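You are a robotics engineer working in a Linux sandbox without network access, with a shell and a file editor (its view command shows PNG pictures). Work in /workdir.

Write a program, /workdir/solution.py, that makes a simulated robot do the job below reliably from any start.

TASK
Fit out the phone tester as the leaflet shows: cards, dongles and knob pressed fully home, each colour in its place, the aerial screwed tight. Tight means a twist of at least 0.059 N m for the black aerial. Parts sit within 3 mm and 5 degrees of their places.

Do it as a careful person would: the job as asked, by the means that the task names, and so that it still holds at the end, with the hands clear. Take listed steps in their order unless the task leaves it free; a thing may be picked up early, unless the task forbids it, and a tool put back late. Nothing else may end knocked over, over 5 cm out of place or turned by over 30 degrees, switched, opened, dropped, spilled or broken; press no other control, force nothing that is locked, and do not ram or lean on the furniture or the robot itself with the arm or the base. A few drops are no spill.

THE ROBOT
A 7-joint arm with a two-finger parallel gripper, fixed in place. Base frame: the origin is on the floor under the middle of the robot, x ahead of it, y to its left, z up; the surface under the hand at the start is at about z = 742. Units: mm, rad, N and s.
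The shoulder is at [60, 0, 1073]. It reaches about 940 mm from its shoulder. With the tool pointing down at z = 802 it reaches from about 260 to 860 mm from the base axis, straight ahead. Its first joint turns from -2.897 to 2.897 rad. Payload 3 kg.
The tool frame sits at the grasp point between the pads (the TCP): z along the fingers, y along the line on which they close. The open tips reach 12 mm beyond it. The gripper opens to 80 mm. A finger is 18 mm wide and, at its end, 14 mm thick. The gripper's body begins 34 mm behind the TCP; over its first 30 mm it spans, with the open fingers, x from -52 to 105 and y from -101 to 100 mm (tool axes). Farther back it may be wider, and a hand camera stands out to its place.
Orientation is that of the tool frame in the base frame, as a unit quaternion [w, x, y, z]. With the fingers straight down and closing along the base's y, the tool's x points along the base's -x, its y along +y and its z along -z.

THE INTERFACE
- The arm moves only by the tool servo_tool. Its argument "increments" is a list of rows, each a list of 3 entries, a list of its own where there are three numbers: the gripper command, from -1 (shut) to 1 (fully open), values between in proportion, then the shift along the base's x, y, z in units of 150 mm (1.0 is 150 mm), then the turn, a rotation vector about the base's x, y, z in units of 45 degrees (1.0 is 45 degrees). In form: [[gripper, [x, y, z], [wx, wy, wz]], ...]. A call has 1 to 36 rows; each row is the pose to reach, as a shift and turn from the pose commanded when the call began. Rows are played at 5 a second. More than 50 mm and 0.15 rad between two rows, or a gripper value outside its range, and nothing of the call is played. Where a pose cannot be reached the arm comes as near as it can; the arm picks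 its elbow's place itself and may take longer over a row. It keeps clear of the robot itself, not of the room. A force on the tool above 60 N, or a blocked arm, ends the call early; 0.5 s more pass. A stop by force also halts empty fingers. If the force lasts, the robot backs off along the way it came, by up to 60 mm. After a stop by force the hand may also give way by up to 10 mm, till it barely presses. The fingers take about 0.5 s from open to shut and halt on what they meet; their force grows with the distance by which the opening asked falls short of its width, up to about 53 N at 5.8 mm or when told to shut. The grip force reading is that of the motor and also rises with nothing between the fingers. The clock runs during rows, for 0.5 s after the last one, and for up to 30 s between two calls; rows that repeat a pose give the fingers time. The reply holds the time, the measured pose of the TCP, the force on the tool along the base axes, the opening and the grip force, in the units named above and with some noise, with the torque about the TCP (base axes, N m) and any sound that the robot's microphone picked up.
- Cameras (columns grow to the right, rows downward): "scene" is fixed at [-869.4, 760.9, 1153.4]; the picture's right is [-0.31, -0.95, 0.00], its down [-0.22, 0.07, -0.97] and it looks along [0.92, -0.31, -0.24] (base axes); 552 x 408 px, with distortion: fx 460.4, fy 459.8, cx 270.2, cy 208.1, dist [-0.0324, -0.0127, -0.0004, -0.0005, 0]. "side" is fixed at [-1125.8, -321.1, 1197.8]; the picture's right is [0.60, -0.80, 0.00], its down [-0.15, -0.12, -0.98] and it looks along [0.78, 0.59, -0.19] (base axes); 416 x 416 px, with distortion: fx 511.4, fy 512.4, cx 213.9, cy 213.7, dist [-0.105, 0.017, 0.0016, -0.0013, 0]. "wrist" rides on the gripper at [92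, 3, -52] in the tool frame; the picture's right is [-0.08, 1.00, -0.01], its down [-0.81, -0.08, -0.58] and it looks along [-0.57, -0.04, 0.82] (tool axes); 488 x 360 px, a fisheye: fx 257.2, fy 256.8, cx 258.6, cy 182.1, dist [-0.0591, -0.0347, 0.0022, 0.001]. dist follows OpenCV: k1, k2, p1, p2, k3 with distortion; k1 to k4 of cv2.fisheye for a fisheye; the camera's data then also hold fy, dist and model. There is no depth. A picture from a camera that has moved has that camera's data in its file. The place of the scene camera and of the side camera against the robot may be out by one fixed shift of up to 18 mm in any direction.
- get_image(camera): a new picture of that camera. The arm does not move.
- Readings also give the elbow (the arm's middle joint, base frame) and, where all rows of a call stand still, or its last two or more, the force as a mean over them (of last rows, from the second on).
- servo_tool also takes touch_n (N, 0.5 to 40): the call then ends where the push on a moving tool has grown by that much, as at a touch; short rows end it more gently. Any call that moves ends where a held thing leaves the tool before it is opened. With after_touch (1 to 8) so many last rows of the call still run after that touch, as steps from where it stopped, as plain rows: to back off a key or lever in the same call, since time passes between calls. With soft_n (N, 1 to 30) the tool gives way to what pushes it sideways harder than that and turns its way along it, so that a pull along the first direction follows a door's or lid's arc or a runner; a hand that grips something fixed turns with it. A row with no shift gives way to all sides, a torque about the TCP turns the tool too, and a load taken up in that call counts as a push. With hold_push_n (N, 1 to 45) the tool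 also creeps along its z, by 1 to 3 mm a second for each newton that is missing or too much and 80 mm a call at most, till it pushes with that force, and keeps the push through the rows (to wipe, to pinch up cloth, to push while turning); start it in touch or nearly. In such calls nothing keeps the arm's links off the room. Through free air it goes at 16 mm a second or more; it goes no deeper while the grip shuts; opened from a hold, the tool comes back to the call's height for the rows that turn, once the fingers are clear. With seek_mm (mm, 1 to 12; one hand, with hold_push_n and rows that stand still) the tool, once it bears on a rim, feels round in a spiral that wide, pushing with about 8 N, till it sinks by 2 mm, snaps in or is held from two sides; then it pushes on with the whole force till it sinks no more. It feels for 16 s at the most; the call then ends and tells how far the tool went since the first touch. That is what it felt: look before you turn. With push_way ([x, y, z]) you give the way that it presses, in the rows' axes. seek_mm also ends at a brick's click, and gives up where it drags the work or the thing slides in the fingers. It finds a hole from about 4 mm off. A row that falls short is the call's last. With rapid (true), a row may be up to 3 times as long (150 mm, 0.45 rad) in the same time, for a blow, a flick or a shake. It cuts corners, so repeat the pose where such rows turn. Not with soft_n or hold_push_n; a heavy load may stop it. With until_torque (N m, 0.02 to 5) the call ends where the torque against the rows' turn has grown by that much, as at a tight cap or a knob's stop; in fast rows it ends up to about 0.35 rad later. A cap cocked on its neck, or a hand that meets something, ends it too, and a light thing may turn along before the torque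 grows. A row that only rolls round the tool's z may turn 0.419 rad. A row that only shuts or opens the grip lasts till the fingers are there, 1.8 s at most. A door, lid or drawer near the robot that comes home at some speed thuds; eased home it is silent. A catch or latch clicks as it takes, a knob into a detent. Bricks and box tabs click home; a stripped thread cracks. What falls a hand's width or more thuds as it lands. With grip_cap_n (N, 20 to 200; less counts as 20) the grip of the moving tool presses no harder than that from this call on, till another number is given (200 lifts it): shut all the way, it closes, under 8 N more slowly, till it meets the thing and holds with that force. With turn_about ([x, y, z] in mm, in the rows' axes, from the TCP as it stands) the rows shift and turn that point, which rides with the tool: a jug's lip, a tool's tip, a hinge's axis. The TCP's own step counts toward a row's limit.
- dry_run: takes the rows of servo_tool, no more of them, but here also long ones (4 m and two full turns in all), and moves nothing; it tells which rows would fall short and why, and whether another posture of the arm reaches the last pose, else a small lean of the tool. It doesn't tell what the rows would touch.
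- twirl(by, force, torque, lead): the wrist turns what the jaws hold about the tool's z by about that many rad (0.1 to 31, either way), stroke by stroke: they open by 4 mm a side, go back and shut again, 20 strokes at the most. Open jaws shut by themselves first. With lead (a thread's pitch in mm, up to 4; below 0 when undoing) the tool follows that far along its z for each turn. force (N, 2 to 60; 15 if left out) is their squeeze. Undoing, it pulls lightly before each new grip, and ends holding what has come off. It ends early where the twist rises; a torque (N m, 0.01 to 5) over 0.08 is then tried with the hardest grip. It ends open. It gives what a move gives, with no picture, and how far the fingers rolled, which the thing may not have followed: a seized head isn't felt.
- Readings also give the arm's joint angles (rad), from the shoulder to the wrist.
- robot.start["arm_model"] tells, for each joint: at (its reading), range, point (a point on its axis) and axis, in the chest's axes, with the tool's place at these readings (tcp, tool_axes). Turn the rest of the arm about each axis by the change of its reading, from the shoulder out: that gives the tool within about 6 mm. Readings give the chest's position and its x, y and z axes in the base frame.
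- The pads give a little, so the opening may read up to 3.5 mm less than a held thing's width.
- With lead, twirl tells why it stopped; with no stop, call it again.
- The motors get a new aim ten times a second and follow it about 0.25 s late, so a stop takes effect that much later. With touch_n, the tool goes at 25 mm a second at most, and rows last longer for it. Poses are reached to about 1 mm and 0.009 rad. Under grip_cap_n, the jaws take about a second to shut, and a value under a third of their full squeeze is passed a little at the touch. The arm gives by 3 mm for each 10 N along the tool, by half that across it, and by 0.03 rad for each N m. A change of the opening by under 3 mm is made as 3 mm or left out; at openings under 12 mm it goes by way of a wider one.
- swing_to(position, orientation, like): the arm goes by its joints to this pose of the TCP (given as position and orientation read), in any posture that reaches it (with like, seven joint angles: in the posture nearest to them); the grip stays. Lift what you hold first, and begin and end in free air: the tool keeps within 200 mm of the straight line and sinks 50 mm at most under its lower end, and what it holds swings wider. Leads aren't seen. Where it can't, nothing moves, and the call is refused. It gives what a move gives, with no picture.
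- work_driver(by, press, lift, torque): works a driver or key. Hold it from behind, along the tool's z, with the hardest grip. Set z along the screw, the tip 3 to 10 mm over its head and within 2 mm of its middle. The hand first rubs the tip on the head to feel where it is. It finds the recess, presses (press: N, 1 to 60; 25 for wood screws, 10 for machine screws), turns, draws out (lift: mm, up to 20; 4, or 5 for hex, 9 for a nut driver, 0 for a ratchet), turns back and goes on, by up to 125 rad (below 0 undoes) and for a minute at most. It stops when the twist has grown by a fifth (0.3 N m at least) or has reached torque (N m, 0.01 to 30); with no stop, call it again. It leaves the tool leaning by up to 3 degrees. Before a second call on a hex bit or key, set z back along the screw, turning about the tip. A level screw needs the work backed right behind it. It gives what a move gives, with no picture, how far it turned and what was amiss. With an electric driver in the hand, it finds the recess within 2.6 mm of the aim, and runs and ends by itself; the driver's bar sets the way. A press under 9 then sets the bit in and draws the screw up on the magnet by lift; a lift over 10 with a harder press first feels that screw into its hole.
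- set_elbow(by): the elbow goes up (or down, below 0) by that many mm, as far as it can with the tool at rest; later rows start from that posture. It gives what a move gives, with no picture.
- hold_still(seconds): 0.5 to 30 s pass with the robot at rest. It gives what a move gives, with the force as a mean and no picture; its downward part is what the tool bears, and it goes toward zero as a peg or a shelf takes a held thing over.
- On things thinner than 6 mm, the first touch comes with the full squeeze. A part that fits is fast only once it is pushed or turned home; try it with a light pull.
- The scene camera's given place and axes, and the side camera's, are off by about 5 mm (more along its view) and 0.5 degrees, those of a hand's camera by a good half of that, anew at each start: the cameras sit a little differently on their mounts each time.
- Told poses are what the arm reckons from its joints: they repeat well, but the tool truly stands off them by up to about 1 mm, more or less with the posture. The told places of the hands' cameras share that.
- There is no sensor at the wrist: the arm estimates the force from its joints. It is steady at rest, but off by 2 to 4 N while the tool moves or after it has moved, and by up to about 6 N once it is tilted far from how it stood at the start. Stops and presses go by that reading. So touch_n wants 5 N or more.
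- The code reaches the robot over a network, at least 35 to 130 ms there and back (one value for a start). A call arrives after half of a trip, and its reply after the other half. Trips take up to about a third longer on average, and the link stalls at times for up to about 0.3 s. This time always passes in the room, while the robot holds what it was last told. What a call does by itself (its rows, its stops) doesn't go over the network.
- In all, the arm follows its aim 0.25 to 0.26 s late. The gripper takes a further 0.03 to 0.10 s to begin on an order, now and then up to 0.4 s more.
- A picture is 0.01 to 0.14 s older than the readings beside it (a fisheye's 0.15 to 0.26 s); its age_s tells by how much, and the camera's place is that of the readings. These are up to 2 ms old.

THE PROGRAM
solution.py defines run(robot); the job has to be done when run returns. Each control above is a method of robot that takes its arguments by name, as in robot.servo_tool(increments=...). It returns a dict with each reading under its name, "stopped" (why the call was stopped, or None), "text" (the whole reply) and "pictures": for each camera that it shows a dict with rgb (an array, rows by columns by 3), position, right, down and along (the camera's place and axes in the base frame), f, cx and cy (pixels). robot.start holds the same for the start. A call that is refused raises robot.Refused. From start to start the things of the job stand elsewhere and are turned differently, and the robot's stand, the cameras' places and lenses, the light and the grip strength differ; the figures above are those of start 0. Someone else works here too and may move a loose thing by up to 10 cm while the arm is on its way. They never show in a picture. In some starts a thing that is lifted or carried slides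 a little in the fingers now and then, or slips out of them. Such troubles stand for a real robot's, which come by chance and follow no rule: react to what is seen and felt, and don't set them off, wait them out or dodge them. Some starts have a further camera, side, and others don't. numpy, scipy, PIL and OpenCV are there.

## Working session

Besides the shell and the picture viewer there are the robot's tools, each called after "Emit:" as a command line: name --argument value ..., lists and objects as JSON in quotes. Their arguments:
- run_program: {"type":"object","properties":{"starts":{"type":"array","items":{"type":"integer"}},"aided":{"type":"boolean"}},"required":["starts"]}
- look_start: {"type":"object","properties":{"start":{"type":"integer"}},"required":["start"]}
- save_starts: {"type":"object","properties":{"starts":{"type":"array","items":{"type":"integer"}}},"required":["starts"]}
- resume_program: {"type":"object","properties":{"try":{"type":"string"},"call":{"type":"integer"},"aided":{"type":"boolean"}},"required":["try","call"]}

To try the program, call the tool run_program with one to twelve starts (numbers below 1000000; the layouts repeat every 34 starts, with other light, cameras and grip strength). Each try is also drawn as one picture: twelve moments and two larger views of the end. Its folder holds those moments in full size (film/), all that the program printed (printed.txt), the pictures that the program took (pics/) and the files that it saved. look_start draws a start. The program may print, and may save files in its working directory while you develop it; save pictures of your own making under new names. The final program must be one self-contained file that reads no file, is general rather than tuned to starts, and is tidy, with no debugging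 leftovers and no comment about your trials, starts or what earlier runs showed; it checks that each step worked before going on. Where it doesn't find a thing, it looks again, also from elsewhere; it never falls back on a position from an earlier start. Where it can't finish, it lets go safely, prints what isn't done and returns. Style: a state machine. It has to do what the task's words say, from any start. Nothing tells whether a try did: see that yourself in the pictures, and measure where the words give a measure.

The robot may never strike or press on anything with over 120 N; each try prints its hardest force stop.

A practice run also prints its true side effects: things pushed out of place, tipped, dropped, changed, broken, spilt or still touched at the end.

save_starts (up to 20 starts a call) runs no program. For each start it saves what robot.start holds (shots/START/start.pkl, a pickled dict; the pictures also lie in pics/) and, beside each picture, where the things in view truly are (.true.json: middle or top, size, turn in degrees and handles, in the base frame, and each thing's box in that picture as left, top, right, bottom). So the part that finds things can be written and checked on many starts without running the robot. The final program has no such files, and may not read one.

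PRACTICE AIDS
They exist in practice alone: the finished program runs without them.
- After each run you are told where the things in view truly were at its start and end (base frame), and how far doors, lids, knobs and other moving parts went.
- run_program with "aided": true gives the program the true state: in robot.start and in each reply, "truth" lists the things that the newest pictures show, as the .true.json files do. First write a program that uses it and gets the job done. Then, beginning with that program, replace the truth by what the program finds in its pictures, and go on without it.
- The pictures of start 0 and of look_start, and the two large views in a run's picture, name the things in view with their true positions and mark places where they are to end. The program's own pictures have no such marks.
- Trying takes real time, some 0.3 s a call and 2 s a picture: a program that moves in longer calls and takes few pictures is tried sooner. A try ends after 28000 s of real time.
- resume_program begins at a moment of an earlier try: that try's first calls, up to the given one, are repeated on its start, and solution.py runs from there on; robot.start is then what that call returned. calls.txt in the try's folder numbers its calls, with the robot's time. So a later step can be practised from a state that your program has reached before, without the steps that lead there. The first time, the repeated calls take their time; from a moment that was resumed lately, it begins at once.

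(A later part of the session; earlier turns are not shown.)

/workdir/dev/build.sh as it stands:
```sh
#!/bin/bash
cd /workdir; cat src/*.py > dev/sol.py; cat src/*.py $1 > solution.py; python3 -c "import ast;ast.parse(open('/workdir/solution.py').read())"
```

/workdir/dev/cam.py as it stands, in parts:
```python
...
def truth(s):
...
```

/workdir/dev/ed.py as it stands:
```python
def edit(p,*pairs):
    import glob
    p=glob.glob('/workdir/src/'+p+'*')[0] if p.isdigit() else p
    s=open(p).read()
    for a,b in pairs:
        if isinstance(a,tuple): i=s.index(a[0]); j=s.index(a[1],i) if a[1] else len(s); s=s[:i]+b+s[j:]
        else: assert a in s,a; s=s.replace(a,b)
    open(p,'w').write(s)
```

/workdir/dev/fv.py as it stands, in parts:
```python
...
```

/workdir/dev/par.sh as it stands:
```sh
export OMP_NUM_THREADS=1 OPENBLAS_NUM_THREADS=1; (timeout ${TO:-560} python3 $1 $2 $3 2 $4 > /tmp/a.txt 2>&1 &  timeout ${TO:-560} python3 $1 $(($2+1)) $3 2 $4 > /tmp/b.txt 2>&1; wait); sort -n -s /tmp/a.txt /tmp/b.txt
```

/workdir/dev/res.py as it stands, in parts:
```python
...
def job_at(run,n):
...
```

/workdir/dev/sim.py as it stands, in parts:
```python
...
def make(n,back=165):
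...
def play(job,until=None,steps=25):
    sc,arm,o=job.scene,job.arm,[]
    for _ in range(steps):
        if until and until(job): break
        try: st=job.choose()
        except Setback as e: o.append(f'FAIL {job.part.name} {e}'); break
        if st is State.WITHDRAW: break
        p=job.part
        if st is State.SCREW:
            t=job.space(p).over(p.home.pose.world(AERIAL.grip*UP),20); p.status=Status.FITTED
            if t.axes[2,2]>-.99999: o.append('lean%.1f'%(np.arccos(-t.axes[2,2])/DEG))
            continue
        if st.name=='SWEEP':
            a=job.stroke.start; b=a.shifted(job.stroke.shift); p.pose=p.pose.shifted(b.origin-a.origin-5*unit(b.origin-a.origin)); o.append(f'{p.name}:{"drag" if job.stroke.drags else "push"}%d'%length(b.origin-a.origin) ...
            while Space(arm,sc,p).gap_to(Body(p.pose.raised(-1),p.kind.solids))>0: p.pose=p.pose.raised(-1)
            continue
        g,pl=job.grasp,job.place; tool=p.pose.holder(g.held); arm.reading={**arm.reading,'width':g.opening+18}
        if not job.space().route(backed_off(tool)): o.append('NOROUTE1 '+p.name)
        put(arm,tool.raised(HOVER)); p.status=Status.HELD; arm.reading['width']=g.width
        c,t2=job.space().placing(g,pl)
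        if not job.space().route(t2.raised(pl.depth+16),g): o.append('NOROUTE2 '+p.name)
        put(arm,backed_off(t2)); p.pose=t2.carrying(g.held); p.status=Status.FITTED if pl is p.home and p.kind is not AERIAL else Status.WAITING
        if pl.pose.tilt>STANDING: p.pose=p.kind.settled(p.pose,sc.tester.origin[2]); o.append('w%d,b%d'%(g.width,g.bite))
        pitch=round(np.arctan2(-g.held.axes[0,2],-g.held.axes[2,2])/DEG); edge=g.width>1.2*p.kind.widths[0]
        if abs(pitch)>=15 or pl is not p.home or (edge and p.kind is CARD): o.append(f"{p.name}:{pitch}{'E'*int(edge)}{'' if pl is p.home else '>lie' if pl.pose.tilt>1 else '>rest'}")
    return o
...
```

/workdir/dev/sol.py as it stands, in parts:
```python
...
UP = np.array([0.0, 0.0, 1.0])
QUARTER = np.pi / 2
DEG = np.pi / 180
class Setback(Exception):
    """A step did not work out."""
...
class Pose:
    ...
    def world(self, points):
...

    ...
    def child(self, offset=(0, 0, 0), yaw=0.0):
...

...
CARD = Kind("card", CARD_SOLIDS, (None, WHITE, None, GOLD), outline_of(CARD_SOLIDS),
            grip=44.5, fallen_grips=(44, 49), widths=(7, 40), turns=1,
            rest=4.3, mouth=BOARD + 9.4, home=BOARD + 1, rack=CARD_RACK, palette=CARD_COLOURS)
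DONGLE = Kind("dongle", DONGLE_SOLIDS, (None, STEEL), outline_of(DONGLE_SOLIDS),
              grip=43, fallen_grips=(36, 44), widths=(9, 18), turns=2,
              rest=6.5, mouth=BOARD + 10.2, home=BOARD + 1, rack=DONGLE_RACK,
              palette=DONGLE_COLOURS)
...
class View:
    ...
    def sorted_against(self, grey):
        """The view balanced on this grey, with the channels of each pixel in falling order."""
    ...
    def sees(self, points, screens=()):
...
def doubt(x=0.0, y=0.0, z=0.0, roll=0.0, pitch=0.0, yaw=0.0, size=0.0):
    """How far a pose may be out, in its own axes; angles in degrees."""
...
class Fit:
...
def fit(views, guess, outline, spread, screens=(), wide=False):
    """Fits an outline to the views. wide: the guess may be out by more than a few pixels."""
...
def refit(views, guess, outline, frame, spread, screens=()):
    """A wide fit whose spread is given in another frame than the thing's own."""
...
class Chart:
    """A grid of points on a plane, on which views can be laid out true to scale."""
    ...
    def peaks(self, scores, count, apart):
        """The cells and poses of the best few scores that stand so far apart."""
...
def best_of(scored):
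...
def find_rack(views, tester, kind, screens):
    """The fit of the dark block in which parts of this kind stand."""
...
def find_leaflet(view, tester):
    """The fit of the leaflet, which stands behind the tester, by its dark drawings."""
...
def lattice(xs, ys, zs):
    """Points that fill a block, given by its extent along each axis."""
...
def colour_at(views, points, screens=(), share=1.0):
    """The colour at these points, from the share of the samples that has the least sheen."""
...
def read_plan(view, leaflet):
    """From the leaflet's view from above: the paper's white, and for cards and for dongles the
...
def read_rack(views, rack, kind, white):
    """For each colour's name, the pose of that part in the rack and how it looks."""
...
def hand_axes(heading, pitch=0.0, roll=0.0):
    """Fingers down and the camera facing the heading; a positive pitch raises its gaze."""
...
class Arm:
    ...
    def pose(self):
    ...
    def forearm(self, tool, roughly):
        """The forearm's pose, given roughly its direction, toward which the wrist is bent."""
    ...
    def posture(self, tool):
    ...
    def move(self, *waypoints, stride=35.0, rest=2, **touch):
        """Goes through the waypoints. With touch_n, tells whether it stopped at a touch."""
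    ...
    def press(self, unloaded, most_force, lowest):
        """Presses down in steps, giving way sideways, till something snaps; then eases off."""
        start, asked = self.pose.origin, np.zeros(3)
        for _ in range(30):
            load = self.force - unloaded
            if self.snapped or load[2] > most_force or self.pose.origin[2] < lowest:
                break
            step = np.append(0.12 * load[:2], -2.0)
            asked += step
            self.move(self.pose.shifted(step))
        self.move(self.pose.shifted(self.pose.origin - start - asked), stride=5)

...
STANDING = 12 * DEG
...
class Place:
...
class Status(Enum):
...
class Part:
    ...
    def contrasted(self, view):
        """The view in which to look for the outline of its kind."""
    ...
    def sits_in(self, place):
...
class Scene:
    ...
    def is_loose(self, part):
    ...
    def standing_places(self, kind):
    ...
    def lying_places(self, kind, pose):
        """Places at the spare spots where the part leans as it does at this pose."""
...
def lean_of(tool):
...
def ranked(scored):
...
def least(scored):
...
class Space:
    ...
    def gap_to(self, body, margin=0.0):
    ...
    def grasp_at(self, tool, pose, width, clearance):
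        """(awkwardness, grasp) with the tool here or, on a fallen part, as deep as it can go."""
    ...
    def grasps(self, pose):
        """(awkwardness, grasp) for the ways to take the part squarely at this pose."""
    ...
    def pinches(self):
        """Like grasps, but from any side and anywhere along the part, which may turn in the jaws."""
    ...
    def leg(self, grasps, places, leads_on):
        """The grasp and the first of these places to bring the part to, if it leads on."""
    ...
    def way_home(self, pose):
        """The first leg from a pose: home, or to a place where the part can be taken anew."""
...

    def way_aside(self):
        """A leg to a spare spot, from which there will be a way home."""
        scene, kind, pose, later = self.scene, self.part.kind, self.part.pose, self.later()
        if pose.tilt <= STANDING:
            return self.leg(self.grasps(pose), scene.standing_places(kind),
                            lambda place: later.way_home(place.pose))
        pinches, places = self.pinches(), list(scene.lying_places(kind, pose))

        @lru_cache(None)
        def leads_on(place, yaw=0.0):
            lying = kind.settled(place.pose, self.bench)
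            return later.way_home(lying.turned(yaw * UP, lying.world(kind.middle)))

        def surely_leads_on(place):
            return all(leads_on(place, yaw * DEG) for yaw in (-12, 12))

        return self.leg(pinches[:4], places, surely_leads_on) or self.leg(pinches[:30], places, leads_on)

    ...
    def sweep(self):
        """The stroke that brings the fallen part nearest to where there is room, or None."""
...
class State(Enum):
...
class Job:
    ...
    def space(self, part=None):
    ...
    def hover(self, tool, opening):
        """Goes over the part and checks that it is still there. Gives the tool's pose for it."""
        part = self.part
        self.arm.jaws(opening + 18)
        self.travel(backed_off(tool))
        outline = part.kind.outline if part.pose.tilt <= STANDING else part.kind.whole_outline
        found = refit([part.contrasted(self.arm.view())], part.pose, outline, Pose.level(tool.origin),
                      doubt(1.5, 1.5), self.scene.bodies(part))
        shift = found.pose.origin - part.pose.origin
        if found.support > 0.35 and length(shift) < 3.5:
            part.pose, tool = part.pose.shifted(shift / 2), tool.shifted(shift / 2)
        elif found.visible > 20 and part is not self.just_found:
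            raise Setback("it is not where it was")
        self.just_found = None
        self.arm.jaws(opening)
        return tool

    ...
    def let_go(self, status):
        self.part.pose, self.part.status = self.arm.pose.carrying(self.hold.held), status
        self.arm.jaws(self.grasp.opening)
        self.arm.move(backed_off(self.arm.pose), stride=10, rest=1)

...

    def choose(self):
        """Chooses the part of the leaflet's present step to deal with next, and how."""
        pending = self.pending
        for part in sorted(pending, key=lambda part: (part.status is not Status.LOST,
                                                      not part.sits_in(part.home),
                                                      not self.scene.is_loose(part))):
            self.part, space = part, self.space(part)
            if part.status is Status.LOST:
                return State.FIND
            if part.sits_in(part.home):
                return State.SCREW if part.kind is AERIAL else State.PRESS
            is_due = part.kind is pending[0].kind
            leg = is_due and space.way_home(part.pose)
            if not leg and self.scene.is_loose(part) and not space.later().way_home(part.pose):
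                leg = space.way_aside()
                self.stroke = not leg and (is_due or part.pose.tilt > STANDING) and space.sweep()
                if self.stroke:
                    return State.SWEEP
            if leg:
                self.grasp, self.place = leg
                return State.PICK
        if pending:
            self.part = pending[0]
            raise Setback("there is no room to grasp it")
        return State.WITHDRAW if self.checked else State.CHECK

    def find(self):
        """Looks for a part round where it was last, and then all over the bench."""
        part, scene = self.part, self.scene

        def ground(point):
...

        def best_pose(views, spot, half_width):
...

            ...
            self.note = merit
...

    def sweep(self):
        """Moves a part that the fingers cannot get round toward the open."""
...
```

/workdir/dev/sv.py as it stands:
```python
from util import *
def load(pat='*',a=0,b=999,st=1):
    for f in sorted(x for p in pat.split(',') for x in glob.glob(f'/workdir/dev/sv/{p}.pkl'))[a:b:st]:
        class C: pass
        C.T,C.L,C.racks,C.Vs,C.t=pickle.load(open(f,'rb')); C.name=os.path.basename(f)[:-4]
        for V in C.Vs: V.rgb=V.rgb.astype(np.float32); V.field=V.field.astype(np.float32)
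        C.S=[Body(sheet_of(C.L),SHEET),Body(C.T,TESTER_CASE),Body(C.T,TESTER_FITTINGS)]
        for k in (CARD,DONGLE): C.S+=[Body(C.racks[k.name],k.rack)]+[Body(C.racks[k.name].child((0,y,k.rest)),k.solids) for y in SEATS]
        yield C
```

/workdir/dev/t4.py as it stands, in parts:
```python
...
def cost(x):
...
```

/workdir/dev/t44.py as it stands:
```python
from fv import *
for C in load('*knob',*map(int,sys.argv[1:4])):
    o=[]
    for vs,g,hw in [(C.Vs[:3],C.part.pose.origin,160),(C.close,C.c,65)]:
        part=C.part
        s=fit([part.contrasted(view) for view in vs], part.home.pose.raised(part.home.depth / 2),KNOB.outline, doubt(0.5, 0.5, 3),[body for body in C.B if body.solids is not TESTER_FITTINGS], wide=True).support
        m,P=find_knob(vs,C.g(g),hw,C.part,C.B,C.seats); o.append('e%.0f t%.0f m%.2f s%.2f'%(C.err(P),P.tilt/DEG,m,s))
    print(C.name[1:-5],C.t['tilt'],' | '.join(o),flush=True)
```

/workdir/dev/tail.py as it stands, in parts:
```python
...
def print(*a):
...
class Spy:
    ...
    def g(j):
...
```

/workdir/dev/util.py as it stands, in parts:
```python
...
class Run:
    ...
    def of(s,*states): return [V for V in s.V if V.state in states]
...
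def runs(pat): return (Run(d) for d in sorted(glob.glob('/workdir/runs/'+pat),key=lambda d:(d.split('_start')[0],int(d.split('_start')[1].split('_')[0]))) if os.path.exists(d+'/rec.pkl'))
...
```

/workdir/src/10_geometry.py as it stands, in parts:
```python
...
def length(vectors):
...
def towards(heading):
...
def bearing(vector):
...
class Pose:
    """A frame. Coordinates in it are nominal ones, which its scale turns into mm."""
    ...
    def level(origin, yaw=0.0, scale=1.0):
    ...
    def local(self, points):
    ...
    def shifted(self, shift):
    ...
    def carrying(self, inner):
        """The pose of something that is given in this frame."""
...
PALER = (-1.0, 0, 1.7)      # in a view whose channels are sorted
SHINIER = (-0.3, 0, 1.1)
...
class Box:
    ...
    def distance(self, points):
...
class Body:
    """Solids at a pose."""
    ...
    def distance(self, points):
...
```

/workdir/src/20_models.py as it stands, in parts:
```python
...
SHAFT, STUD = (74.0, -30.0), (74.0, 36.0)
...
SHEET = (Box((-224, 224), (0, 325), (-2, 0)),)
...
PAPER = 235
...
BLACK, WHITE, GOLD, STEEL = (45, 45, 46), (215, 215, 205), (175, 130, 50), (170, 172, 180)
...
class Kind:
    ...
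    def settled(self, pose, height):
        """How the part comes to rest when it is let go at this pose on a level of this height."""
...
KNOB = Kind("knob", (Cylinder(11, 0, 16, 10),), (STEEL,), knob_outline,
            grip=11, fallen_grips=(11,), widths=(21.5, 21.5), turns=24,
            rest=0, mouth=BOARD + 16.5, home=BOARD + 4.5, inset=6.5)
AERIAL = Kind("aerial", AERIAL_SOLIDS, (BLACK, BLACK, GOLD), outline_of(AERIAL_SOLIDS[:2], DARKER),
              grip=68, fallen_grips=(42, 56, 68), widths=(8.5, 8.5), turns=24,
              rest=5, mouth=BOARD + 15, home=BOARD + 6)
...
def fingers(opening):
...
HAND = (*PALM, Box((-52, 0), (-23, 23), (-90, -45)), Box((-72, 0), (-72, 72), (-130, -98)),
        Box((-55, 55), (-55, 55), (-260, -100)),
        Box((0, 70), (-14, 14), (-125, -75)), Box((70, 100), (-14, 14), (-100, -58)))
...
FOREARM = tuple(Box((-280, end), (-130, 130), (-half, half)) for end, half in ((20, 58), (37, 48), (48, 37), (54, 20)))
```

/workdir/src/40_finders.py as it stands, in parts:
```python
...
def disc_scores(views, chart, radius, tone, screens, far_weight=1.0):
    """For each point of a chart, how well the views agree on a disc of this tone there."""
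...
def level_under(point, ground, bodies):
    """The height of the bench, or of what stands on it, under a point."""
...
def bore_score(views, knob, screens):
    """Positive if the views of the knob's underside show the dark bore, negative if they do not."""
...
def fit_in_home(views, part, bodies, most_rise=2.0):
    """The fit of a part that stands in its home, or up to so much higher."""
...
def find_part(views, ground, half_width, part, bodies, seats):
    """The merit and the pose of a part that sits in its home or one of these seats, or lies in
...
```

```bash
cd /workdir/dev && cat > t61.py <<'E'
from sv import *
import sol
S={}
old=Fit.sure
def sure(s,what,l=0.7): S.setdefault(what,[]).append((round(float(s.support),2),C.name)); return s.pose
Fit.sure=sure
lsa=sol.linear_sum_assignment
def spy(cost):
    t=sorted(cost[range(4),p].sum() for p in itertools.permutations(range(4))); S.setdefault('colour',[]).append((-round(float(t[0]/cost.mean()/4),2),C.name)); S.setdefault('second',[]).append((round(float(t[1]-t[0]),2),C.name)); return lsa(cost)
sol.linear_sum_assignment=spy
tt=sol.tab_turn
def tab(views,card,height,screens=()):
    e=[colour_at(views, card.child(yaw=turn).world(lattice((15.5, 18.5), (-1.5, 1.5), height)),screens).min() for turn in (0, np.pi)]; S.setdefault('tab%d'%height,[]).append((round(float(max(e)/min(e)),2),C.name)); return tt(views,card,height,screens)
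sol.tab_turn=tab
for C in load('*',*map(int,sys.argv[1:4])):
    find_leaflet(C.Vs[0],C.T).sure('leaflet'); white,_=read_plan(C.Vs[-1],C.L)
    for k in (CARD,DONGLE): read_rack(C.Vs,find_rack(C.Vs,C.T,k,C.S[:3] if k is CARD else C.S[:8]).sure(k.name),k,white)
    S.setdefault('tester4',[]).append((round(float(sorted(fit([V],C.T,tester_outline,doubt(1,1,1)).support for V in C.Vs[:7])[-4]),2),C.name))
for k,v in S.items(): print(k,*sorted(v)[:3])
E
bash par.sh t61.py 0 99; bash par.sh t44.py 0 99 | awk '{printf "%s;  ", $0} NR%2==0{print ""}'
```

```text
leaflet (0.88, '025_31_0') (0.88, '025_31_2') (0.89, '025_29_0')
the view from above (0.95, '025_33_0') (0.97, '021_2_0') (0.97, '024_18_0')
colour (-0.19, '024_16_0') (-0.16, '026_42_0') (-0.15, '019_23_0')
second (0.17, '019_24_1') (0.19, '020_23_0') (0.2, '019_23_0')
tab0 (2.17, '031_91_0') (2.25, '031_77_1') (2.27, '026_49_0')
card (0.97, '031_77_1') (0.98, '021_2_0') (0.99, '019_24_1')
tab47 (2.16, '025_29_0') (2.19, '031_72_0') (2.22, '025_27_0')
dongle (0.9, '025_31_0') (0.92, '021_2_0') (0.93, '025_31_2')
tester4 (0.91, '031_77_1') (0.97, '025_29_0') (0.97, '025_31_2')
leaflet (0.85, '031_77_0') (0.88, '025_26_0') (0.89, '031_77_2')
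the view from above (0.97, '019_24_2') (0.97, '026_48_0') (0.97, '031_69_0')
colour (-0.21, '026_41_0') (-0.16, '021_22_0') (-0.16, '021_4_0')
second (0.2, '031_73_0') (0.21, '025_28_0') (0.21, '026_54_0')
tab0 (2.21, '031_77_0') (2.21, '031_77_2') (2.25, '031_77_2')
card (0.97, '026_54_0') (0.97, '031_77_0') (0.98, '019_24_0')
tab47 (1.95, '031_71_0') (2.19, '019_24_0') (2.24, '031_71_0')
dongle (0.9, '031_71_0') (0.92, '026_54_0') (0.92, '031_77_0')
tester4 (0.88, '031_77_2') (0.93, '031_71_0') (0.94, '031_77_0')
21_0_297 0 e2 t0 m0.88 s0.55 | e2 t0 m0.96 s0.53;  21_22_604 90 e0 t93 m0.89 s0.22 | e1 t93 m0.96 s0.15;  
21_4_601 85 e2 t93 m0.84 s0.25 | e1 t93 m0.97 s0.26;  21_1_355 85 e2 t93 m0.95 s0.14 | e2 t93 m1.04 s0.18;  
21_2_341 59 e7 t91 m0.88 s0.17 | e7 t93 m0.93 s0.13;  21_5_540 0 e1 t0 m0.98 s0.38 | e1 t0 m1.04 s0.36;  
24_17_692 0 e2 t0 m0.95 s0.30 | e2 t0 m1.03 s0.18;  24_19_747 85 e2 t93 m0.92 s0.28 | e2 t93 m1.01 s0.15;  
24_21_640 85 e1 t93 m0.91 s0.35 | e0 t93 m0.97 s0.31;  24_21_708 85 e0 t93 m0.91 s0.37 | e1 t93 m1.00 s0.28;  
24_19_621 85 e1 t82 m0.83 s0.18 | e1 t89 m0.99 s0.21;  24_21_465 85 e1 t93 m0.96 s0.28 | e1 t93 m1.06 s0.19;  
24_21_674 85 e1 t93 m0.89 s0.29 | e1 t93 m0.97 s0.15;  25_10_286 90 e1 t93 m0.75 s0.16 | e1 t93 m0.79 s0.13;  
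25_26_338 85 e195 t84 m0.68 s0.27 | e2 t93 m1.00 s0.22;  25_26_444 0 e1 t0 m1.00 s0.88 | e1 t0 m1.00 s0.87;  
25_28_447 90 e2 t93 m0.89 s0.22 | e1 t93 m0.89 s0.16;  25_28_514 85 e2 t93 m0.92 s0.25 | e1 t93 m1.00 s0.20;  
25_30_672 0 e1 t0 m0.98 s0.31 | e0 t0 m1.07 s0.24;  25_31_455 85 e1 t93 m0.78 s0.37 | e1 t93 m0.83 s0.24;  
25_32_426 0 e2 t0 m0.87 s0.44 | e1 t0 m0.95 s0.37;  25_6_359 85 e3 t93 m0.96 s0.12 | e2 t93 m1.03 s0.14;  
25_10_252 90 e2 t93 m0.92 s0.40 | e1 t93 m0.99 s0.29;  25_10_371 0 e2 t0 m1.00 s0.95 | e2 t0 m1.00 s0.91;  
25_26_402 85 e1 t93 m0.90 s0.31 | e1 t93 m0.97 s0.20;  25_27_1103 0 e1 t0 m0.99 s0.29 | e1 t0 m1.05 s0.06;  
25_28_483 90 e2 t93 m0.91 s0.31 | e2 t93 m0.98 s0.18;  25_29_453 0 e1 t0 m0.99 s0.37 | e1 t0 m1.05 s0.36;  
25_31_421 85 e0 t84 m0.81 s0.22 | e1 t92 m0.94 s0.20;  25_31_541 0 e2 t0 m1.00 s0.90 | e2 t0 m1.00 s0.82;  
25_33_447 0 e1 t0 m0.94 s0.33 | e1 t0 m0.95 s0.30;  25_6_394 85 e2 t93 m0.94 s0.30 | e2 t93 m1.03 s0.22;  
26_37_239 90 e1 t93 m0.88 s0.40 | e1 t93 m0.96 s0.17;  26_42_453 0 e1 t0 m1.00 s0.12 | e1 t0 m1.06 s0.19;  
26_46_589 0 e2 t0 m0.94 s0.18 | e1 t0 m1.02 s0.15;  26_48_316 90 e3 t0 m0.96 s0.22 | e2 t93 m1.04 s0.09;  
26_57_354 85 e2 t93 m0.96 s0.13 | e1 t93 m1.03 s0.15;  26_58_318 85 e1 t93 m0.80 s0.08 | e2 t93 m0.82 s0.27;  
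26_41_604 0 e1 t0 m0.76 s0.28 | e1 t0 m0.71 s0.21;  26_45_399 0 e1 t6 m0.94 s0.28 | e1 t4 m1.01 s0.26;  
26_48_281 90 e1 t86 m0.93 s0.31 | e1 t85 m1.00 s0.24;  26_49_237 0 e1 t0 m0.94 s0.28 | e1 t0 m0.99 s0.11;  
26_57_388 85 e2 t93 m0.91 s0.20 | e2 t93 m0.97 s0.14;  26_58_492 85 e189 t95 m0.75 s0.14 | e2 t93 m0.75 s0.08;  
```

```bash
cd /workdir/dev && cat > t62.py <<'E'
import fv,sv
from util import *
def cands(views,ground,half,paint,bodies,c,tilt):
    G=[V.sorted_against(paint) for V in views]; out=[]; pk=[]
    for height in (17,30,43,56):
        chart=Chart(ground.child(height*UP),half,half,2)
        room=np.min([body.distance(chart.points-6*UP) for body in bodies],axis=0,initial=height-6); ok=(room>6)*(room<20)
        a=disc_scores(views,chart,9,SHINIER,bodies)*ok; b=disc_scores(G,chart,10,PALER,bodies,.1)*ok
        for j,s in enumerate((a,b)):
            pk+=[(j,s[cell],a[cell],b[cell],P) for cell,P in chart.peaks(s,3,25)]
    for j in (0,1):
        done=[]
        for _,s,a,b,P in sorted((p for p in pk if p[0]==j),key=lambda p:-p[1]):
            if len(done)>2 or any(length(P.origin-q)<25 for q in done): continue
            done.append(P.origin); middle=P.origin-6*UP
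            turns=[(0,0),(0,180)]+[(yaw,90) for yaw in range(0,360,20)]; level=level_under(middle,ground,bodies)
            poses=[KNOB.settled(Pose(middle,hand_axes(*np.radians(t)),ground.scale).child(-KNOB.middle),level) for t in turns]
            fits=[refit(views,p,KNOB.whole_outline,Pose.level(middle),doubt(2,2,.3,yaw=5),bodies) for p in poses]
            f=max(fits,key=lambda f:f.support+bore_score(views,f.pose,bodies))
            out.append((j,len(done)-1,a,b,f.support,f.visible/len(views),bore_score(views,f.pose,bodies),length(f.pose.world(8*UP)-c),abs(f.pose.tilt/DEG-tilt)))
    return np.array(out)
a=list(map(int,sys.argv[1:4]))
for C in fv.load('*knob',*a):
    pickle.dump([cands(vs,C.g(g),hw,C.part.paints[0],C.B,C.c,C.t['tilt']) for vs,g,hw in [(C.Vs[:3],C.part.pose.origin,160),(C.close,C.c,65)]],open(f'/tmp/n_{C.name}.pkl','wb'))
for C in sv.load('031_*,026_*_0',*a):
    white,_=read_plan(C.Vs[-1],C.L); c=np.array(C.t['knob']['centre'],float); vs=[V for V in C.Vs if V.sees(c[None]+8*UP,C.S)[0]][-3:]
    r=cands(vs,replace(C.T,origin=np.append(c[:2],C.T.origin[2])),160,white*STEEL,C.S,c,0); pickle.dump([r,r],open(f'/tmp/n_{C.name}_sv.pkl','wb'))
E
TO=575 bash par.sh t62.py 0 99; cat > t63.py <<'E'
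from util import *
D={f[8:-4].replace('_knob',''):pickle.load(open(f,'rb')) for f in sorted(glob.glob('/tmp/n_*.pkl'))}; print(len(D))
for st in (0,1):
  print('miss',[n for n,v in D.items() if v[st][:,7].min()>8], 'only b',[n for n,v in D.items() if v[st][:,7].min()<8<v[st][:3,7].min()])
  for e in sys.argv[1:]:
    r=[]
    for n,v in D.items():
        j,k,a,b,s,vis,bore,err,dt=v[st].T; s=s*np.minimum(vis/25,1); m=eval(e); t=err<8
        if t.any() and (err>20).any(): r.append((round(float(m[t].max()-m[err>20].max()),2),round(float(m[t].max()),2),n,dt[t][m[t].argmax()]))
    r.sort(); print(st,e,*[x[:3] for x in r[:3]],'true',np.percentile([x[1] for x in r],[0,5,50]),'false',np.percentile([x[1]-x[0] for x in r],[50,95,100]),'tiltbad',sum(x[3]>20 for x in r))
E
python3 t63.py 'a' 'a+b' 's' 'a+s' 'np.maximum(a,b)+s' '(a+b)/2+s'
```

```text
22
miss ['25_10_371', '25_26_338', '25_26_444'] only b []
0 a (0.06, 0.37, '25_10_286') (0.11, 0.5, '21_2_341') (0.12, 0.54, '25_10_252') true [0.37 0.44 0.53] false [0.3  0.39 0.42] tiltbad 1
0 a+b (0.16, 0.62, '25_10_286') (0.19, 0.92, '25_10_252') (0.28, 0.89, '24_19_621') true [0.62 0.86 0.97] false [0.47 0.69 0.73] tiltbad 1
0 s (0.09, 0.55, '21_2_341') (0.1, 0.58, '25_26_402') (0.11, 0.53, '21_1_355') true [0.53 0.55 0.75] false [0.48 0.62 0.67] tiltbad 1
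0 a+s (0.19, 1.04, '21_2_341') (0.27, 1.3, '25_10_252') (0.28, 1.19, '25_10_286') true [1.04 1.09 1.23] false [0.67 0.92 1.03] tiltbad 1
0 np.maximum(a,b)+s (0.2, 1.04, '21_2_341') (0.27, 1.3, '25_10_252') (0.28, 1.19, '25_10_286') true [1.04 1.09 1.23] false [0.79 0.98 1.03] tiltbad 1
0 (a+b)/2+s (0.28, 1.22, '25_10_252') (0.33, 1.13, '25_10_286') (0.34, 1.04, '21_2_341') true [1.04 1.07 1.19] false [0.68 0.83 0.94] tiltbad 1
miss ['25_10_371', '25_26_444'] only b []
1 a (0.15, 0.55, '21_2_341') (0.18, 0.59, '21_4_601') (0.2, 0.41, '25_10_286') true [0.41 0.51 0.6 ] false [0.24 0.4  0.41] tiltbad 1
1 a+b (0.29, 0.66, '25_10_286') (0.4, 1.18, '21_4_601') (0.46, 1.07, '21_22_604') true [0.66 0.93 1.15] false [0.4  0.73 0.78] tiltbad 1
1 s (-0.1, 0.26, '21_2_341') (0.15, 0.47, '21_1_355') (0.23, 0.69, '25_28_447') true [0.26 0.46 0.69] false [0.32 0.43 0.46] tiltbad 1
1 a+s (0.05, 0.81, '21_2_341') (0.54, 1.2, '25_28_447') (0.56, 1.13, '21_1_355') true [0.81 1.11 1.28] false [0.5  0.76 0.8 ] tiltbad 1
1 np.maximum(a,b)+s (0.05, 0.81, '21_2_341') (0.51, 1.2, '25_28_447') (0.56, 1.13, '21_1_355') true [0.81 1.11 1.28] false [0.51 0.76 0.84] tiltbad 1
1 (a+b)/2+s (0.21, 0.81, '21_2_341') (0.48, 1.16, '25_28_447') (0.58, 1.1, '21_1_355') true [0.81 1.08 1.25] false [0.46 0.69 0.79] tiltbad 1
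```

```bash
cd /workdir/dev && python3 - <<'E'
from ed import edit
edit('40',(('def find_knob(','def find_part('),'''def fit_knob(views, middle, ground, bodies):
    """The fit of a knob that stands or lies about here."""
    def best(poses, spread):
        fits = (refit(views, pose, KNOB.whole_outline, Pose.level(middle), spread, bodies) for pose in poses)
        return max(fits, key=lambda found: found.support + bore_score(views, found.pose, bodies))

    turns = [(0, 0), (0, 180)] + [(yaw, 90) for yaw in range(0, 360, 20)]
    poses = [Pose(middle, hand_axes(*np.radians(turn)), ground.scale).child(-KNOB.middle) for turn in turns]
    level = level_under(middle, ground, bodies)
    found = best([KNOB.settled(pose, level) for pose in poses], doubt(2, 2, 0.3, yaw=5))
    return best([found.pose, *poses], doubt(2, 2, 2.5, 8, 8, 5)) if level > ground.origin[2] else found


def find_knob(views, ground, half_width, part, bodies, _seats):
    """The merit and the pose of the knob, which has a pale patch however it lies."""
    on_shaft = fit_in_home(views, part, bodies, part.home.depth)
    if on_shaft.support > 0.68:
        return 1.0, on_shaft.pose
    greys, heights, layers, found = [part.contrasted(view) for view in views], (17, 30, 43, 56), [], []
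    for height in heights:
        chart = Chart(ground.child(height * UP), half_width, half_width, 2)
        room = np.min([body.distance(chart.points - 6 * UP) for body in bodies], axis=0, initial=height - 6)
        scores = disc_scores(views, chart, 9, SHINIER, bodies) + disc_scores(greys, chart, 10, PALER, bodies, 0.1)
        layers.append(scores / 2 * (room > 6) * (room < 20))
    scores, best_layer = np.max(layers, axis=0), np.argmax(layers, axis=0)
    for cell, spot in Chart(ground, half_width, half_width, 2).peaks(scores, 3, 25):
        knob = fit_knob(views, spot.world((heights[best_layer[cell]] - 6) * UP), ground, bodies)
        found.append((scores[cell] + knob.support * min(knob.visible / (25 * len(views)), 1) - 0.03, knob.pose))
    return best_of(found)


'''))
edit('70',('found.sure(f"the {kind.name}", 0.55)','found.sure(f"the {kind.name}", 0.53 - 0.04 * self.setbacks[None])'))
E
cd .. && dev/build.sh dev/tail.py; cd dev; cat > t64.py <<'E'
import fv,sv
from util import *
a=list(map(int,sys.argv[1:4]))
def rep(n,m,P,c,tilt):
    e=length(P.world(8*UP)-c); d=abs(P.tilt/DEG-tilt)
    if e>3 or d>12 or m<.95: print(n,'m%.2f e%.0f d%.0f'%(m,e,d),flush=True)
for C in fv.load('026*knob,025_31*knob,025_10*knob',*a):
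    for k,(vs,g,hw) in enumerate([(C.Vs[:3],C.part.pose.origin,160),(C.close,C.c,65)]): rep(C.name+str(k),*find_knob(vs,C.g(g),hw,C.part,C.B,[]),C.c,C.t['tilt'])
for C in sv.load('031_7*',*a):
    white,_=read_plan(C.Vs[-1],C.L); c=np.array(C.t['knob']['centre'],float); vs=[V for V in C.Vs if V.sees(c[None]+8*UP,C.S)[0]][-4:]
    part=Part(KNOB,'knob',[white*STEEL/PAPER],Place(C.T.child((*SHAFT,KNOB.home)),24,12),None)
    rep(C.name,*find_knob(vs,replace(C.T,origin=np.append(c[:2],C.T.origin[2])),160,part,C.S,[]),c,0)
print('done')
E
TO=575 bash par.sh t64.py 0 99
```

```text
done
done
026_48_316_knob0 m1.14 e3 d90
026_48_281_knob1 m1.18 e1 d65
031_77_1 m0.93 e111 d86
031_77_0 m0.93 e114 d63
```

```bash
cd /workdir/dev && cat > t65.py <<'E'
from util import *
# in-hand fits against truth
rows={}
for R in list(itertools.chain(runs('026*'),runs('031*')))[int(sys.argv[1])::2]:
    for V in R.of('CARRY'):
        if V.part not in V.truth: continue
        k=V.kind; W=V.sorted_against(V.paints[0]) if k is KNOB else V; P=V.tool.carrying(V.held)
        f=refit([W],P,k.outline,Pose.level(V.tool.origin),doubt(x=.6,y=.6,z=4)); t=V.truth[V.part]
        dz=f.pose.origin[2]-P.origin[2]; tz=t['centre'][2]-P.world(k.top/2*UP)[2]
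        if abs(tz)>3 or abs(dz)>3.5: print(R.name[1:3]+R.name[9:],V.part,'sup%.2f dz%.1f true%.1f'%(f.support,dz,tz),t.get('tilt'))
        rows.setdefault(k.name,[]).append((f.support,dz-tz))
for k,v in rows.items(): print(k,len(v),np.percentile(v,[5,50,95],axis=0).T.ravel())
E
bash par.sh t65.py 0 2
```

```text
par.sh: line 1: 10404 Killed                     timeout ${TO:-560} python3 $1 $(($2+1)) $3 2 $4 > /tmp/b.txt 2>&1
par.sh: line 1: 10403 Killed                     timeout ${TO:-560} python3 $1 $2 $3 2 $4 > /tmp/a.txt 2>&1
```

```bash
cd /workdir/dev && sed -i "s/^for R in list(itertools.chain(runs('026\*'),runs('031\*')))\[int(sys.argv\[1\])::2\]:/for R in runs(['026*','031*'][int(sys.argv[1])]):/" t65.py && bash par.sh t65.py 0 2; cat > t66.py <<'E'
import sv,sol
from util import *
old=sol.fit_knob
def spy(views,middle,g,b):
    f=old(views,middle,g,b); print('  ',C.T.local(middle).round(),'sup %.2f'%f.support,f.visible,round(f.pose.tilt/DEG)); return f
sol.fit_knob=spy
for C in sv.load('031_77*'):
    white,_=read_plan(C.Vs[-1],C.L); c=np.array(C.t['knob']['centre'],float); vs=[V for V in C.Vs if V.sees(c[None]+8*UP,C.S)[0]][-4:]
    part=Part(KNOB,'knob',[white*STEEL/PAPER],Place(C.T.child((*SHAFT,KNOB.home)),24,12),None)
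    print(find_knob(vs,replace(C.T,origin=np.append(c[:2],C.T.origin[2])),160,part,C.S,[])[0])
E
python3 t66.py
```

```text
card 44 [ 0.63  0.8   0.95 -3.91 -0.73  0.89]
dongle 41 [ 0.53  0.8   0.94 -1.92 -0.35  1.62]
knob 8 [ 0.16  0.63  0.82 -5.27 -1.65 -0.74]
aerial 10 [ 0.16  0.66  0.83 -6.05 -0.92  5.74]
card 45 [ 0.66  0.83  0.94 -2.8  -1.34  0.46]
dongle 43 [ 0.62  0.82  0.97 -2.25 -0.57  1.72]
knob 10 [ 0.42  0.67  0.84 -3.18 -2.08 -0.7 ]
aerial 10 [ 0.63  0.8   0.87 -3.49 -1.48  0.3 ]
2637 blue card sup0.84 dz4.4 true0.5 3
2637 aerial sup0.20 dz-4.7 true1.9 8
2637 aerial sup0.13 dz-3.7 true1.7 3
2641 green card sup0.94 dz-9.3 true0.6 1
2641 green card sup0.90 dz2.3 true3.6 0
2645 green card sup0.80 dz-0.8 true-3.5 1
2646 orange dongle sup0.66 dz-1.1 true4.3 15
2648 green card sup0.94 dz-10.2 true0.2 1
2648 green card sup0.83 dz-0.5 true3.4 0
2648 aerial sup0.77 dz4.8 true0.8 1
2657 aerial sup0.83 dz4.4 true1.3 0
2658 aerial sup0.55 dz8.8 true1.7 1
3169 black card sup0.82 dz-4.6 true0.3 1
3172 blue card sup0.96 dz-5.3 true-4.6 0
3174 orange dongle sup0.69 dz1.8 true4.1 1
3175 black card sup0.85 dz-3.8 true-1.0 0
3176 red card sup0.84 dz-4.5 true-3.6 1
   [ 40. 213.  50.] sup 0.63 148 63
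   [ 52. 109.  11.] sup 0.61 195 93
   [100. 203.  50.] sup 0.60 70 86
0.9278899758026861
   [ 42. 213.  50.] sup 0.59 134 86
   [166.  -5.  50.] sup 0.53 104 98
   [ -2. -37.  50.] sup 0.46 147 91
0.9269548390246689
   [ 52. 111.  11.] sup 0.69 208 0
   [ 40. 213.  50.] sup 0.59 96 101
   [100. 207.  37.] sup 1.00 23 87
1.0159757856264233
```

```bash
cd /workdir/dev && python3 - <<'E'
from ed import edit
edit('40',("""        room = np.min([body.distance(chart.points - 6 * UP) for body in bodies], axis=0, initial=height - 6)
""","""        room = np.min([body.distance(chart.points - 6 * UP) for body in bodies if body.solids is not SHEET],
                      axis=0, initial=height - 6)
"""))
E
cd .. && dev/build.sh dev/tail.py; cd dev; cat > t49.py <<'E'
from res import *
job=job_at('031_start91',300); sc,arm=job.scene,job.arm; T=sc.tester; k=next(p for p in sc.parts if p.name=='white dongle')
sp=job.space(k)
print(T.local(k.pose.origin),'shoulder',T.local(arm.shoulder),length((k.pose.origin-arm.shoulder)[:2]),len(sp.grasps(k.pose)),len(sp.pinches()))
for side in range(4):
  for pitch in (-60,-55,-50,-45,-40,-30,30,40,45,50,55,60):
    tool=k.pose.carrying(Pose(T.scale*43*UP,hand_axes(side*QUARTER,pitch*DEG))); po=arm.posture(tool); op=21+9*(side%2)
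    if po.slack>-4: print(side,pitch,'slack %.1f span %.0f roll %.1f'%(po.slack,length(po.forearm.origin-arm.shoulder),po.roll),[round(float(x)) for x in (sp.gap_to(Body(tool,fingers(op))),sp.gap_to(Body(tool,sp.camera),18),sp.gap_to(Body(tool,HAND),1.5),sp.gap_to(Body(po.forearm,FOREARM)))])
E
python3 t49.py
```

```text
[178.72  48.73   6.38] shoulder [-281.02 -690.93  336.24] 878.6122369425207 0 20
1 30 slack -3.3 span 726 roll 0.2 [18, 18, 25, 25]
1 40 slack 0.6 span 715 roll 0.2 [18, 0, 12, 25]
1 45 slack 1.9 span 711 roll 0.2 [18, -10, 2, 25]
1 50 slack 3.1 span 707 roll 0.2 [18, -16, -4, 25]
1 55 slack 3.8 span 705 roll 0.2 [19, -11, -11, 18]
1 60 slack 4.2 span 704 roll 0.2 [19, -19, -15, 14]
```

```bash
cd /workdir/dev && python3 - <<'E'
from ed import edit
edit('60',(('        found = {}\n        for height, side, pitch','    def pinches(self):'),'''        spots = [(kind.grip, 0), (kind.grip, 4.5)] if stands else [(height, 0) for height in kind.fallen_grips]
        pitches, found = np.arange(-90, 91, 5 if stands and kind.is_round else 2.5) * DEG, {}
        for (height, short), side, pitch in itertools.product(spots, range(sides), pitches):
            heading = 2 * np.pi * side / sides + kind.is_round * bearing(pose.axes[2])
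            by_edges = sides == 4 and side % 2
            tool = pose.carrying(Pose(size * height * UP, hand_axes(heading, pitch)))
            if lean_of(tool) < 55 * DEG and abs(tool.axes[2, 1]) < 0.7:
                tool = tool.child(-(kind.inset + short) * UP)
                cost, grasp = self.grasp_at(tool, pose, size * kind.widths[by_edges], 12)
                found.setdefault((height, short, pitch, side * (sides <= 4)), []).append(
                    (cost + 2 * np.hypot(pitch, lean_of(tool)) + 2 * by_edges + 0.8 * short, grasp))
        return ranked(least(alike) for alike in found.values())

'''))
E
cd .. && dev/build.sh dev/tail.py; cd dev; cat > t67.py <<'E'
from sim import *
import sim
L=[(n,d,z,seed) for n in (23,31,7,1,0) for d,z in ((0,10),(0,-10),(8,0),(16,0)) for seed in (0,1)]
for n,d,z,seed in L[int(sys.argv[1])::2]:
    r=np.random.default_rng; np.random.default_rng=lambda n:r(n+100*seed+d); job=make(n); np.random.default_rng=r; a=job.arm; a.shoulder=a.shoulder-d*towards(bearing(job.scene.tester.origin-a.shoulder))+z*UP
    t=time.time(); print(n,d,z,*[s.replace('there is no room to grasp it','') for s in play(job)],round(time.time()-t),flush=True)
E
bash par.sh t67.py 0 2
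```

```text
0 0 10 d21:-15 d33:28E 17
0 0 -10 d21:-15 d33:28E 17
0 8 0 d30:32E d23:-20 lean0.5 lean0.5 lean0.5 lean0.5 lean0.5 lean0.5 lean0.5 lean0.5 18
0 16 0 d22:15E d30:38E>rest lean3.0 lean3.0 lean3.0 lean3.0 lean3.0 lean3.0 lean3.0 20
0 0 10 d30:25E d21:-15 17
0 0 -10 d30:25E d21:-15 17
0 8 0 d21:-20 d30:32E lean0.5 lean0.5 lean0.5 lean0.5 lean0.5 lean0.5 lean0.5 lean0.5 17
0 16 0 d30:38E d23:15E lean3.0 lean3.0 lean3.0 lean3.0 lean3.0 lean3.0 lean3.0 lean3.0 18
1 0 10 d21:23 d30:35E>rest lean0.5 lean0.5 lean0.5 lean0.5 lean0.5 lean0.5 lean0.5 21
1 0 -10 d21:-20 d30:30E lean0.5 lean0.5 lean0.5 lean0.5 lean0.5 lean0.5 lean0.5 lean0.5 19
1 8 0 d21:28 d32:38E lean2.5 lean2.5 lean2.5 lean2.5 lean2.5 lean2.5 lean2.5 lean2.5 19
1 16 0 d20:35 d33:40E>rest lean5.0 lean5.0 lean5.0 lean5.0 lean5.0 lean5.0 lean5.0 20
1 0 10 d20:23 d31:35E lean0.5 lean0.5 lean0.5 lean0.5 lean0.5 lean0.5 lean0.5 lean0.5 17
1 0 -10 d20:-20 d31:32E lean0.5 lean0.5 lean0.5 lean0.5 lean0.5 lean0.5 lean0.5 lean0.5 18
1 8 0 d20:28 d32:38E lean2.5 lean2.5 lean2.5 lean2.5 lean2.5 lean2.5 lean2.5 lean2.5 19
1 16 0 d22:20E d31:40E lean5.0 lean5.0 lean5.0 lean5.0 lean5.0 lean5.0 lean5.0 lean5.0 19
7 0 10 d33:25E knob:-35 12
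7 0 -10 d33:23E knob:-35 11
7 8 0 d30:-38 knob:drag60 knob:15 90
7 16 0 d32:32E d23:15E FAIL knob  88
7 0 10 d31:23E knob:-35 12
7 0 -10 d31:23E knob:-35 11
7 8 0 d30:-38 knob:drag60 knob:15 89
7 16 0 d30:32E d22:15E FAIL knob  86
23 0 10 d32:40E d23:20E lean4.5 lean4.5 lean4.5 lean4.5 lean4.5 lean4.5 lean4.5 lean4.5 10
23 0 -10 d32:38E d23:18E lean4.0 lean4.0 lean4.0 lean4.0 lean4.0 lean4.0 lean4.0 lean4.0 10
23 8 0 d23:23E FAIL d31  7
23 16 0 d21:28E FAIL d33  7
23 0 10 d22:20E d30:40E>rest lean4.5 lean4.5 lean4.5 lean4.5 lean4.5 lean4.5 lean4.5 12
23 0 -10 d22:18E d30:38E>rest lean4.0 lean4.0 lean4.0 lean4.0 lean4.0 lean4.0 lean4.0 12
23 8 0 d21:23E FAIL d32  7
23 16 0 d23:25E FAIL d32  7
31 0 10 d31:35E d23:18E lean1.0 lean1.0 lean1.0 lean1.0 lean1.0 lean1.0 lean1.0 lean1.0 16
31 0 -10 d31:35E d23:15E lean1.0 lean1.0 lean1.0 lean1.0 lean1.0 lean1.0 lean1.0 lean1.0 16
31 8 0 d21:20E d33:40E>rest lean3.0 lean3.0 lean3.0 lean3.0 lean3.0 lean3.0 lean3.0 19
31 16 0 d22:35 FAIL d31  14
31 0 10 d21:18E d32:38E lean1.0 lean1.0 lean1.0 lean1.0 lean1.0 lean1.0 lean1.0 lean1.0 16
31 0 -10 d21:15E d32:35E lean1.0 lean1.0 lean1.0 lean1.0 lean1.0 lean1.0 lean1.0 lean1.0 17
31 8 0 d32:40E d23:20E lean3.0 lean3.0 lean3.0 lean3.0 lean3.0 lean3.0 lean3.0 lean3.0 17
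31 16 0 d21:25E FAIL d33  13
```

```bash
cd /workdir/dev && python3 - <<'E'
from ed import edit
edit('60',(('    def way_aside(self):','        @lru_cache(None)'),'''    def way_aside(self):
        """A leg that stands the part on a spare spot, from which there will be a way home."""
        later = self.later()
        return self.leg(self.grasps(self.part.pose), self.scene.standing_places(self.part.kind),
                        lambda place: later.way_home(place.pose))

    def way_into_the_open(self):
        """For a part that cannot be taken squarely: a leg by a pinch, or else a stroke."""
        return self.way_by_pinch() or self.scene.is_loose(self.part) and self.sweep()

    def way_by_pinch(self):
        """A leg that lays the part on a spare spot, from which there will be a way home."""
        kind, later = self.part.kind, self.later()
        pinches, places = self.pinches(), list(self.scene.lying_places(kind, self.part.pose))

'''))
edit('70',(('    def choose(self):','    def find(self):'),'''    def choose(self):
        """Chooses a part of the leaflet's present step, and how to bring it home. Before that, a
        loose part that could not be grasped where it is when its turn comes is moved."""
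        scene, pending = self.scene, self.pending
        if not pending:
            return State.WITHDRAW if self.checked else State.CHECK
        for part in sorted(pending, key=lambda part: (part.status is not Status.LOST,
                                                      not part.sits_in(part.home), not scene.is_loose(part))):
            self.part, space = part, self.space(part)
            if part.status is Status.LOST:
                return State.FIND
            if part.sits_in(part.home):
                return State.SCREW if part.kind is AERIAL else State.PRESS
            plan = part.kind is pending[0].kind and space.way_home(part.pose)
            if not plan and scene.is_loose(part) and not space.later().way_home(part.pose):
                plan = space.way_aside() if part.pose.tilt <= STANDING else space.way_into_the_open()
            if plan:
                break
        else:
            self.part = pending[0]
            plan = self.setbacks[self.part] and self.space(self.part).way_into_the_open()
        if not plan:
            raise Setback("there is no room to grasp it")
        if isinstance(plan, Stroke):
            self.stroke = plan
            return State.SWEEP
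        self.grasp, self.place = plan
        return State.PICK

'''),
("""        self.part.pose, self.part.status = self.arm.pose.carrying(self.hold.held), status
""","""        part = self.part
        part.pose = part.home.pose if status is Status.FITTED else self.arm.pose.carrying(self.hold.held)
        part.status = status
"""))
edit('sim.py',("        except Setback as e: o.append(f'FAIL {job.part.name} {e}'); break\n        if st is State.WITHDRAW: break","        except Setback as e:\n            job.setbacks[job.part]+=1\n            if job.setbacks[job.part]<2: continue\n            o.append(f'FAIL {job.part.name} {e}'); break\n        if st in (State.WITHDRAW,State.CHECK): break"))
E
cd .. && dev/build.sh dev/tail.py; cd dev; sed -i 's/^L=.*/L=[(23,8,0,0),(23,16,0,0),(23,24,0,0),(31,16,0,0),(31,24,0,1),(7,4,0,0),(7,8,0,0),(7,12,0,0)]/' t67.py; bash par.sh t67.py 0 2; sed -n 120,131p ../runs/031_start69/log.txt | cut -c1-200; grep -A14 "plan yellow dongle" ../runs/031_start73/log.txt | head -12 | cut -c1-200
```

```text
7 8 0 d30:-38 knob:drag60 knob:15 91
7 4 0 d30:-32 knob:-35 11
7 12 0 d30:32E knob:drag60 knob:20 90
23 8 0 d23:23E d31:-46E>rest lean6.5 12
23 24 0 d10:-18 d22:32E FAIL d31  9
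23 16 0 d21:28E FAIL d33  9
31 24 0 d21:28E d33:-45E>rest d33:18E lean8.0 20
31 16 0 d22:35 d31:-46E>rest lean5.5 20
131 INSERT green card servo touch_n t 223.7 [-79.2  32.4  82.8] foot[0.2 0.3 7.9] F [0.9 0.3 2.3] w 6.2 q7 -0.26/-0.24 el 5 stopped in row 10: the force on the tool changed by as much as was asked 
132 INSERT green card servo hold_push_n,seek_mm,push_way t 228.8 [-79.7  29.8  82.2] foot[-0.  -1.3  7.3] F [ 1.1 -0.3  7. ] w 6.2 q7 -0.26/-0.24 el 4 stopped in row 3: it sank and bears again, or is 
133 INSERT green card servo  t 230.0 [-79.6  29.8  82.2] foot[ 0.1 -1.2  7.3] F [-0.8 -1.7  2.8] w 6.2 q7 -0.26/-0.24 el 3  
134 INSERT green card servo  t 231.3 [-79.7  30.1  81.7] foot[ 0.  -0.9  6.8] F [-0.6 -1.4  5.5] w 6.2 q7 -0.25/-0.24 el 4  
135 INSERT green card servo  t 232.5 [-79.6  30.2  81.3] foot[ 0.1 -0.7  6.4] F [-0.5 -0.6  9.3] w 6.2 q7 -0.26/-0.24 el 3  
136 INSERT green card servo  t 233.8 [-79.7  30.4  80.6] foot[ 0.  -0.5  5.7] F [ 0.  -1.2 11.4] w 6.2 q7 -0.25/-0.24 el 3  
137 INSERT green card servo  t 235.0 [-79.8  30.2  79.9] foot[ 0.  -0.5  5. ] F [ 0.3 -2.4 14.2] w 6.2 q7 -0.25/-0.24 el 4  
138 INSERT green card servo  t 236.2 [-79.8  30.4  79.7] foot[ 0.1 -0.4  4.8] F [ 0.1 -4.3 17.2] w 6.2 q7 -0.25/-0.24 el 4  
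139 INSERT green card servo  t 237.5 [-79.5  30.6  79.1] foot[ 0.3 -0.   4.2] F [ 1.3 -2.  19.1] w 6.2 q7 -0.25/-0.24 el 4  
140 INSERT green card servo  t 238.7 [-79.6  30.5  75.9] foot[ 0.3 -0.1  1. ] F [ 0.9 -1.6 19.6] w 6.2 q7 -0.25/-0.24 el 4 stopped in row 3: the force on the tool passed its limit at 60 N (the reading
## INSERT green card: the arm was stopped in row 3: the force on the tool passed its limit at 60 N (the readings are from after the stop); the commanded pose is now the measured one
141 RECOVER green card servo  t 240.8 [-79.5  30.5 110.9] foot[ 0.4 -0.1 36. ] F [ 0.6 -0.6 -1.4] w 6.2 q7 -0.25/-0.24 el 3  {'heard': 'pop', 'stops so far': '1, the hardest at 60 N'}
#> plan yellow dongle pitch 0 w 9  home cpu 1
99 PICK yellow dongle servo  t 163.5 [-77.2  30.7 107.9]  F [ 0.1 -0.  -1.3] w 39.3 q7 -0.30/-0.27 el 7  
101 PICK yellow dongle servo  t 167.4 [179.  -43.4  85.6]  F [ 1.7  0.2 -0.5] w 39.3 q7 -2.14/-2.25 el -30  
102 PICK yellow dongle get_i
103 PICK yellow dongle servo  t 168.7 [179.  -43.4  85.6]  F [ 1.7  0.1 -0.4] w 21.1 q7 -2.14/-2.25 el -30  
104 PICK yellow dongle servo touch_n t 171.3 [180.6 -43.3  50.9]  F [ 0.6 -0.4  0.2] w 21.1 q7 -2.13/-2.25 el -31  
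105 PICK yellow dongle servo  t 172.5 [180.6 -43.3  49.8]  F [ 1.1 -1.   0.2] w 21.1 q7 -2.13/-2.25 el -31  
106 PICK yellow dongle servo  t 173.7 [180.6 -43.1  51. ]  F [ 0.6  0.3 -0.7] w 21.1 q7 -2.13/-2.25 el -32  
107 PICK yellow dongle servo  t 174.9 [180.6 -43.1  50.9]  F [ 0.6  0.4 -0.8] w 9.2 q7 -2.13/-2.25 el -32  
108 PICK yellow dongle servo  t 176.7 [180.9 -42.9  84.8] foot[258.2  -8.3  12.7] F [ 0.2 -0.4  0.1] w 0.0 q7 -2.13/-2.25 el -32 stopped in row 6: the held thing left the tool 
## PICK yellow dongle: it slipped out of the fingers
109 RECOVER yellow dongle servo  t 177.9 [180.7 -42.8  84.8]  F [ 0.2 -0.4  0. ] w 11.9 q7 -2.13/-2.25 el -32  
```

```bash
cd /workdir/dev && python3 - <<'E'
from ed import edit
edit('50',("""            self.move(self.pose.shifted(step))
""","""            if self.move(self.pose.shifted(step), touch_n=40):
                return      # a stop eases the push by itself
"""))
E
cd .. && dev/build.sh dev/tail.py; cd dev; bash par.sh sim.py 0 34 | grep -E "FAIL|NOROUTE|Error|>"; TO=280 bash par.sh cases.py 0 57 | grep -E "FAIL|NOROUTE|Error"
```

```text
3 1 dongle [318  84   7] 5 (93, 30) 958 FAIL   159
```

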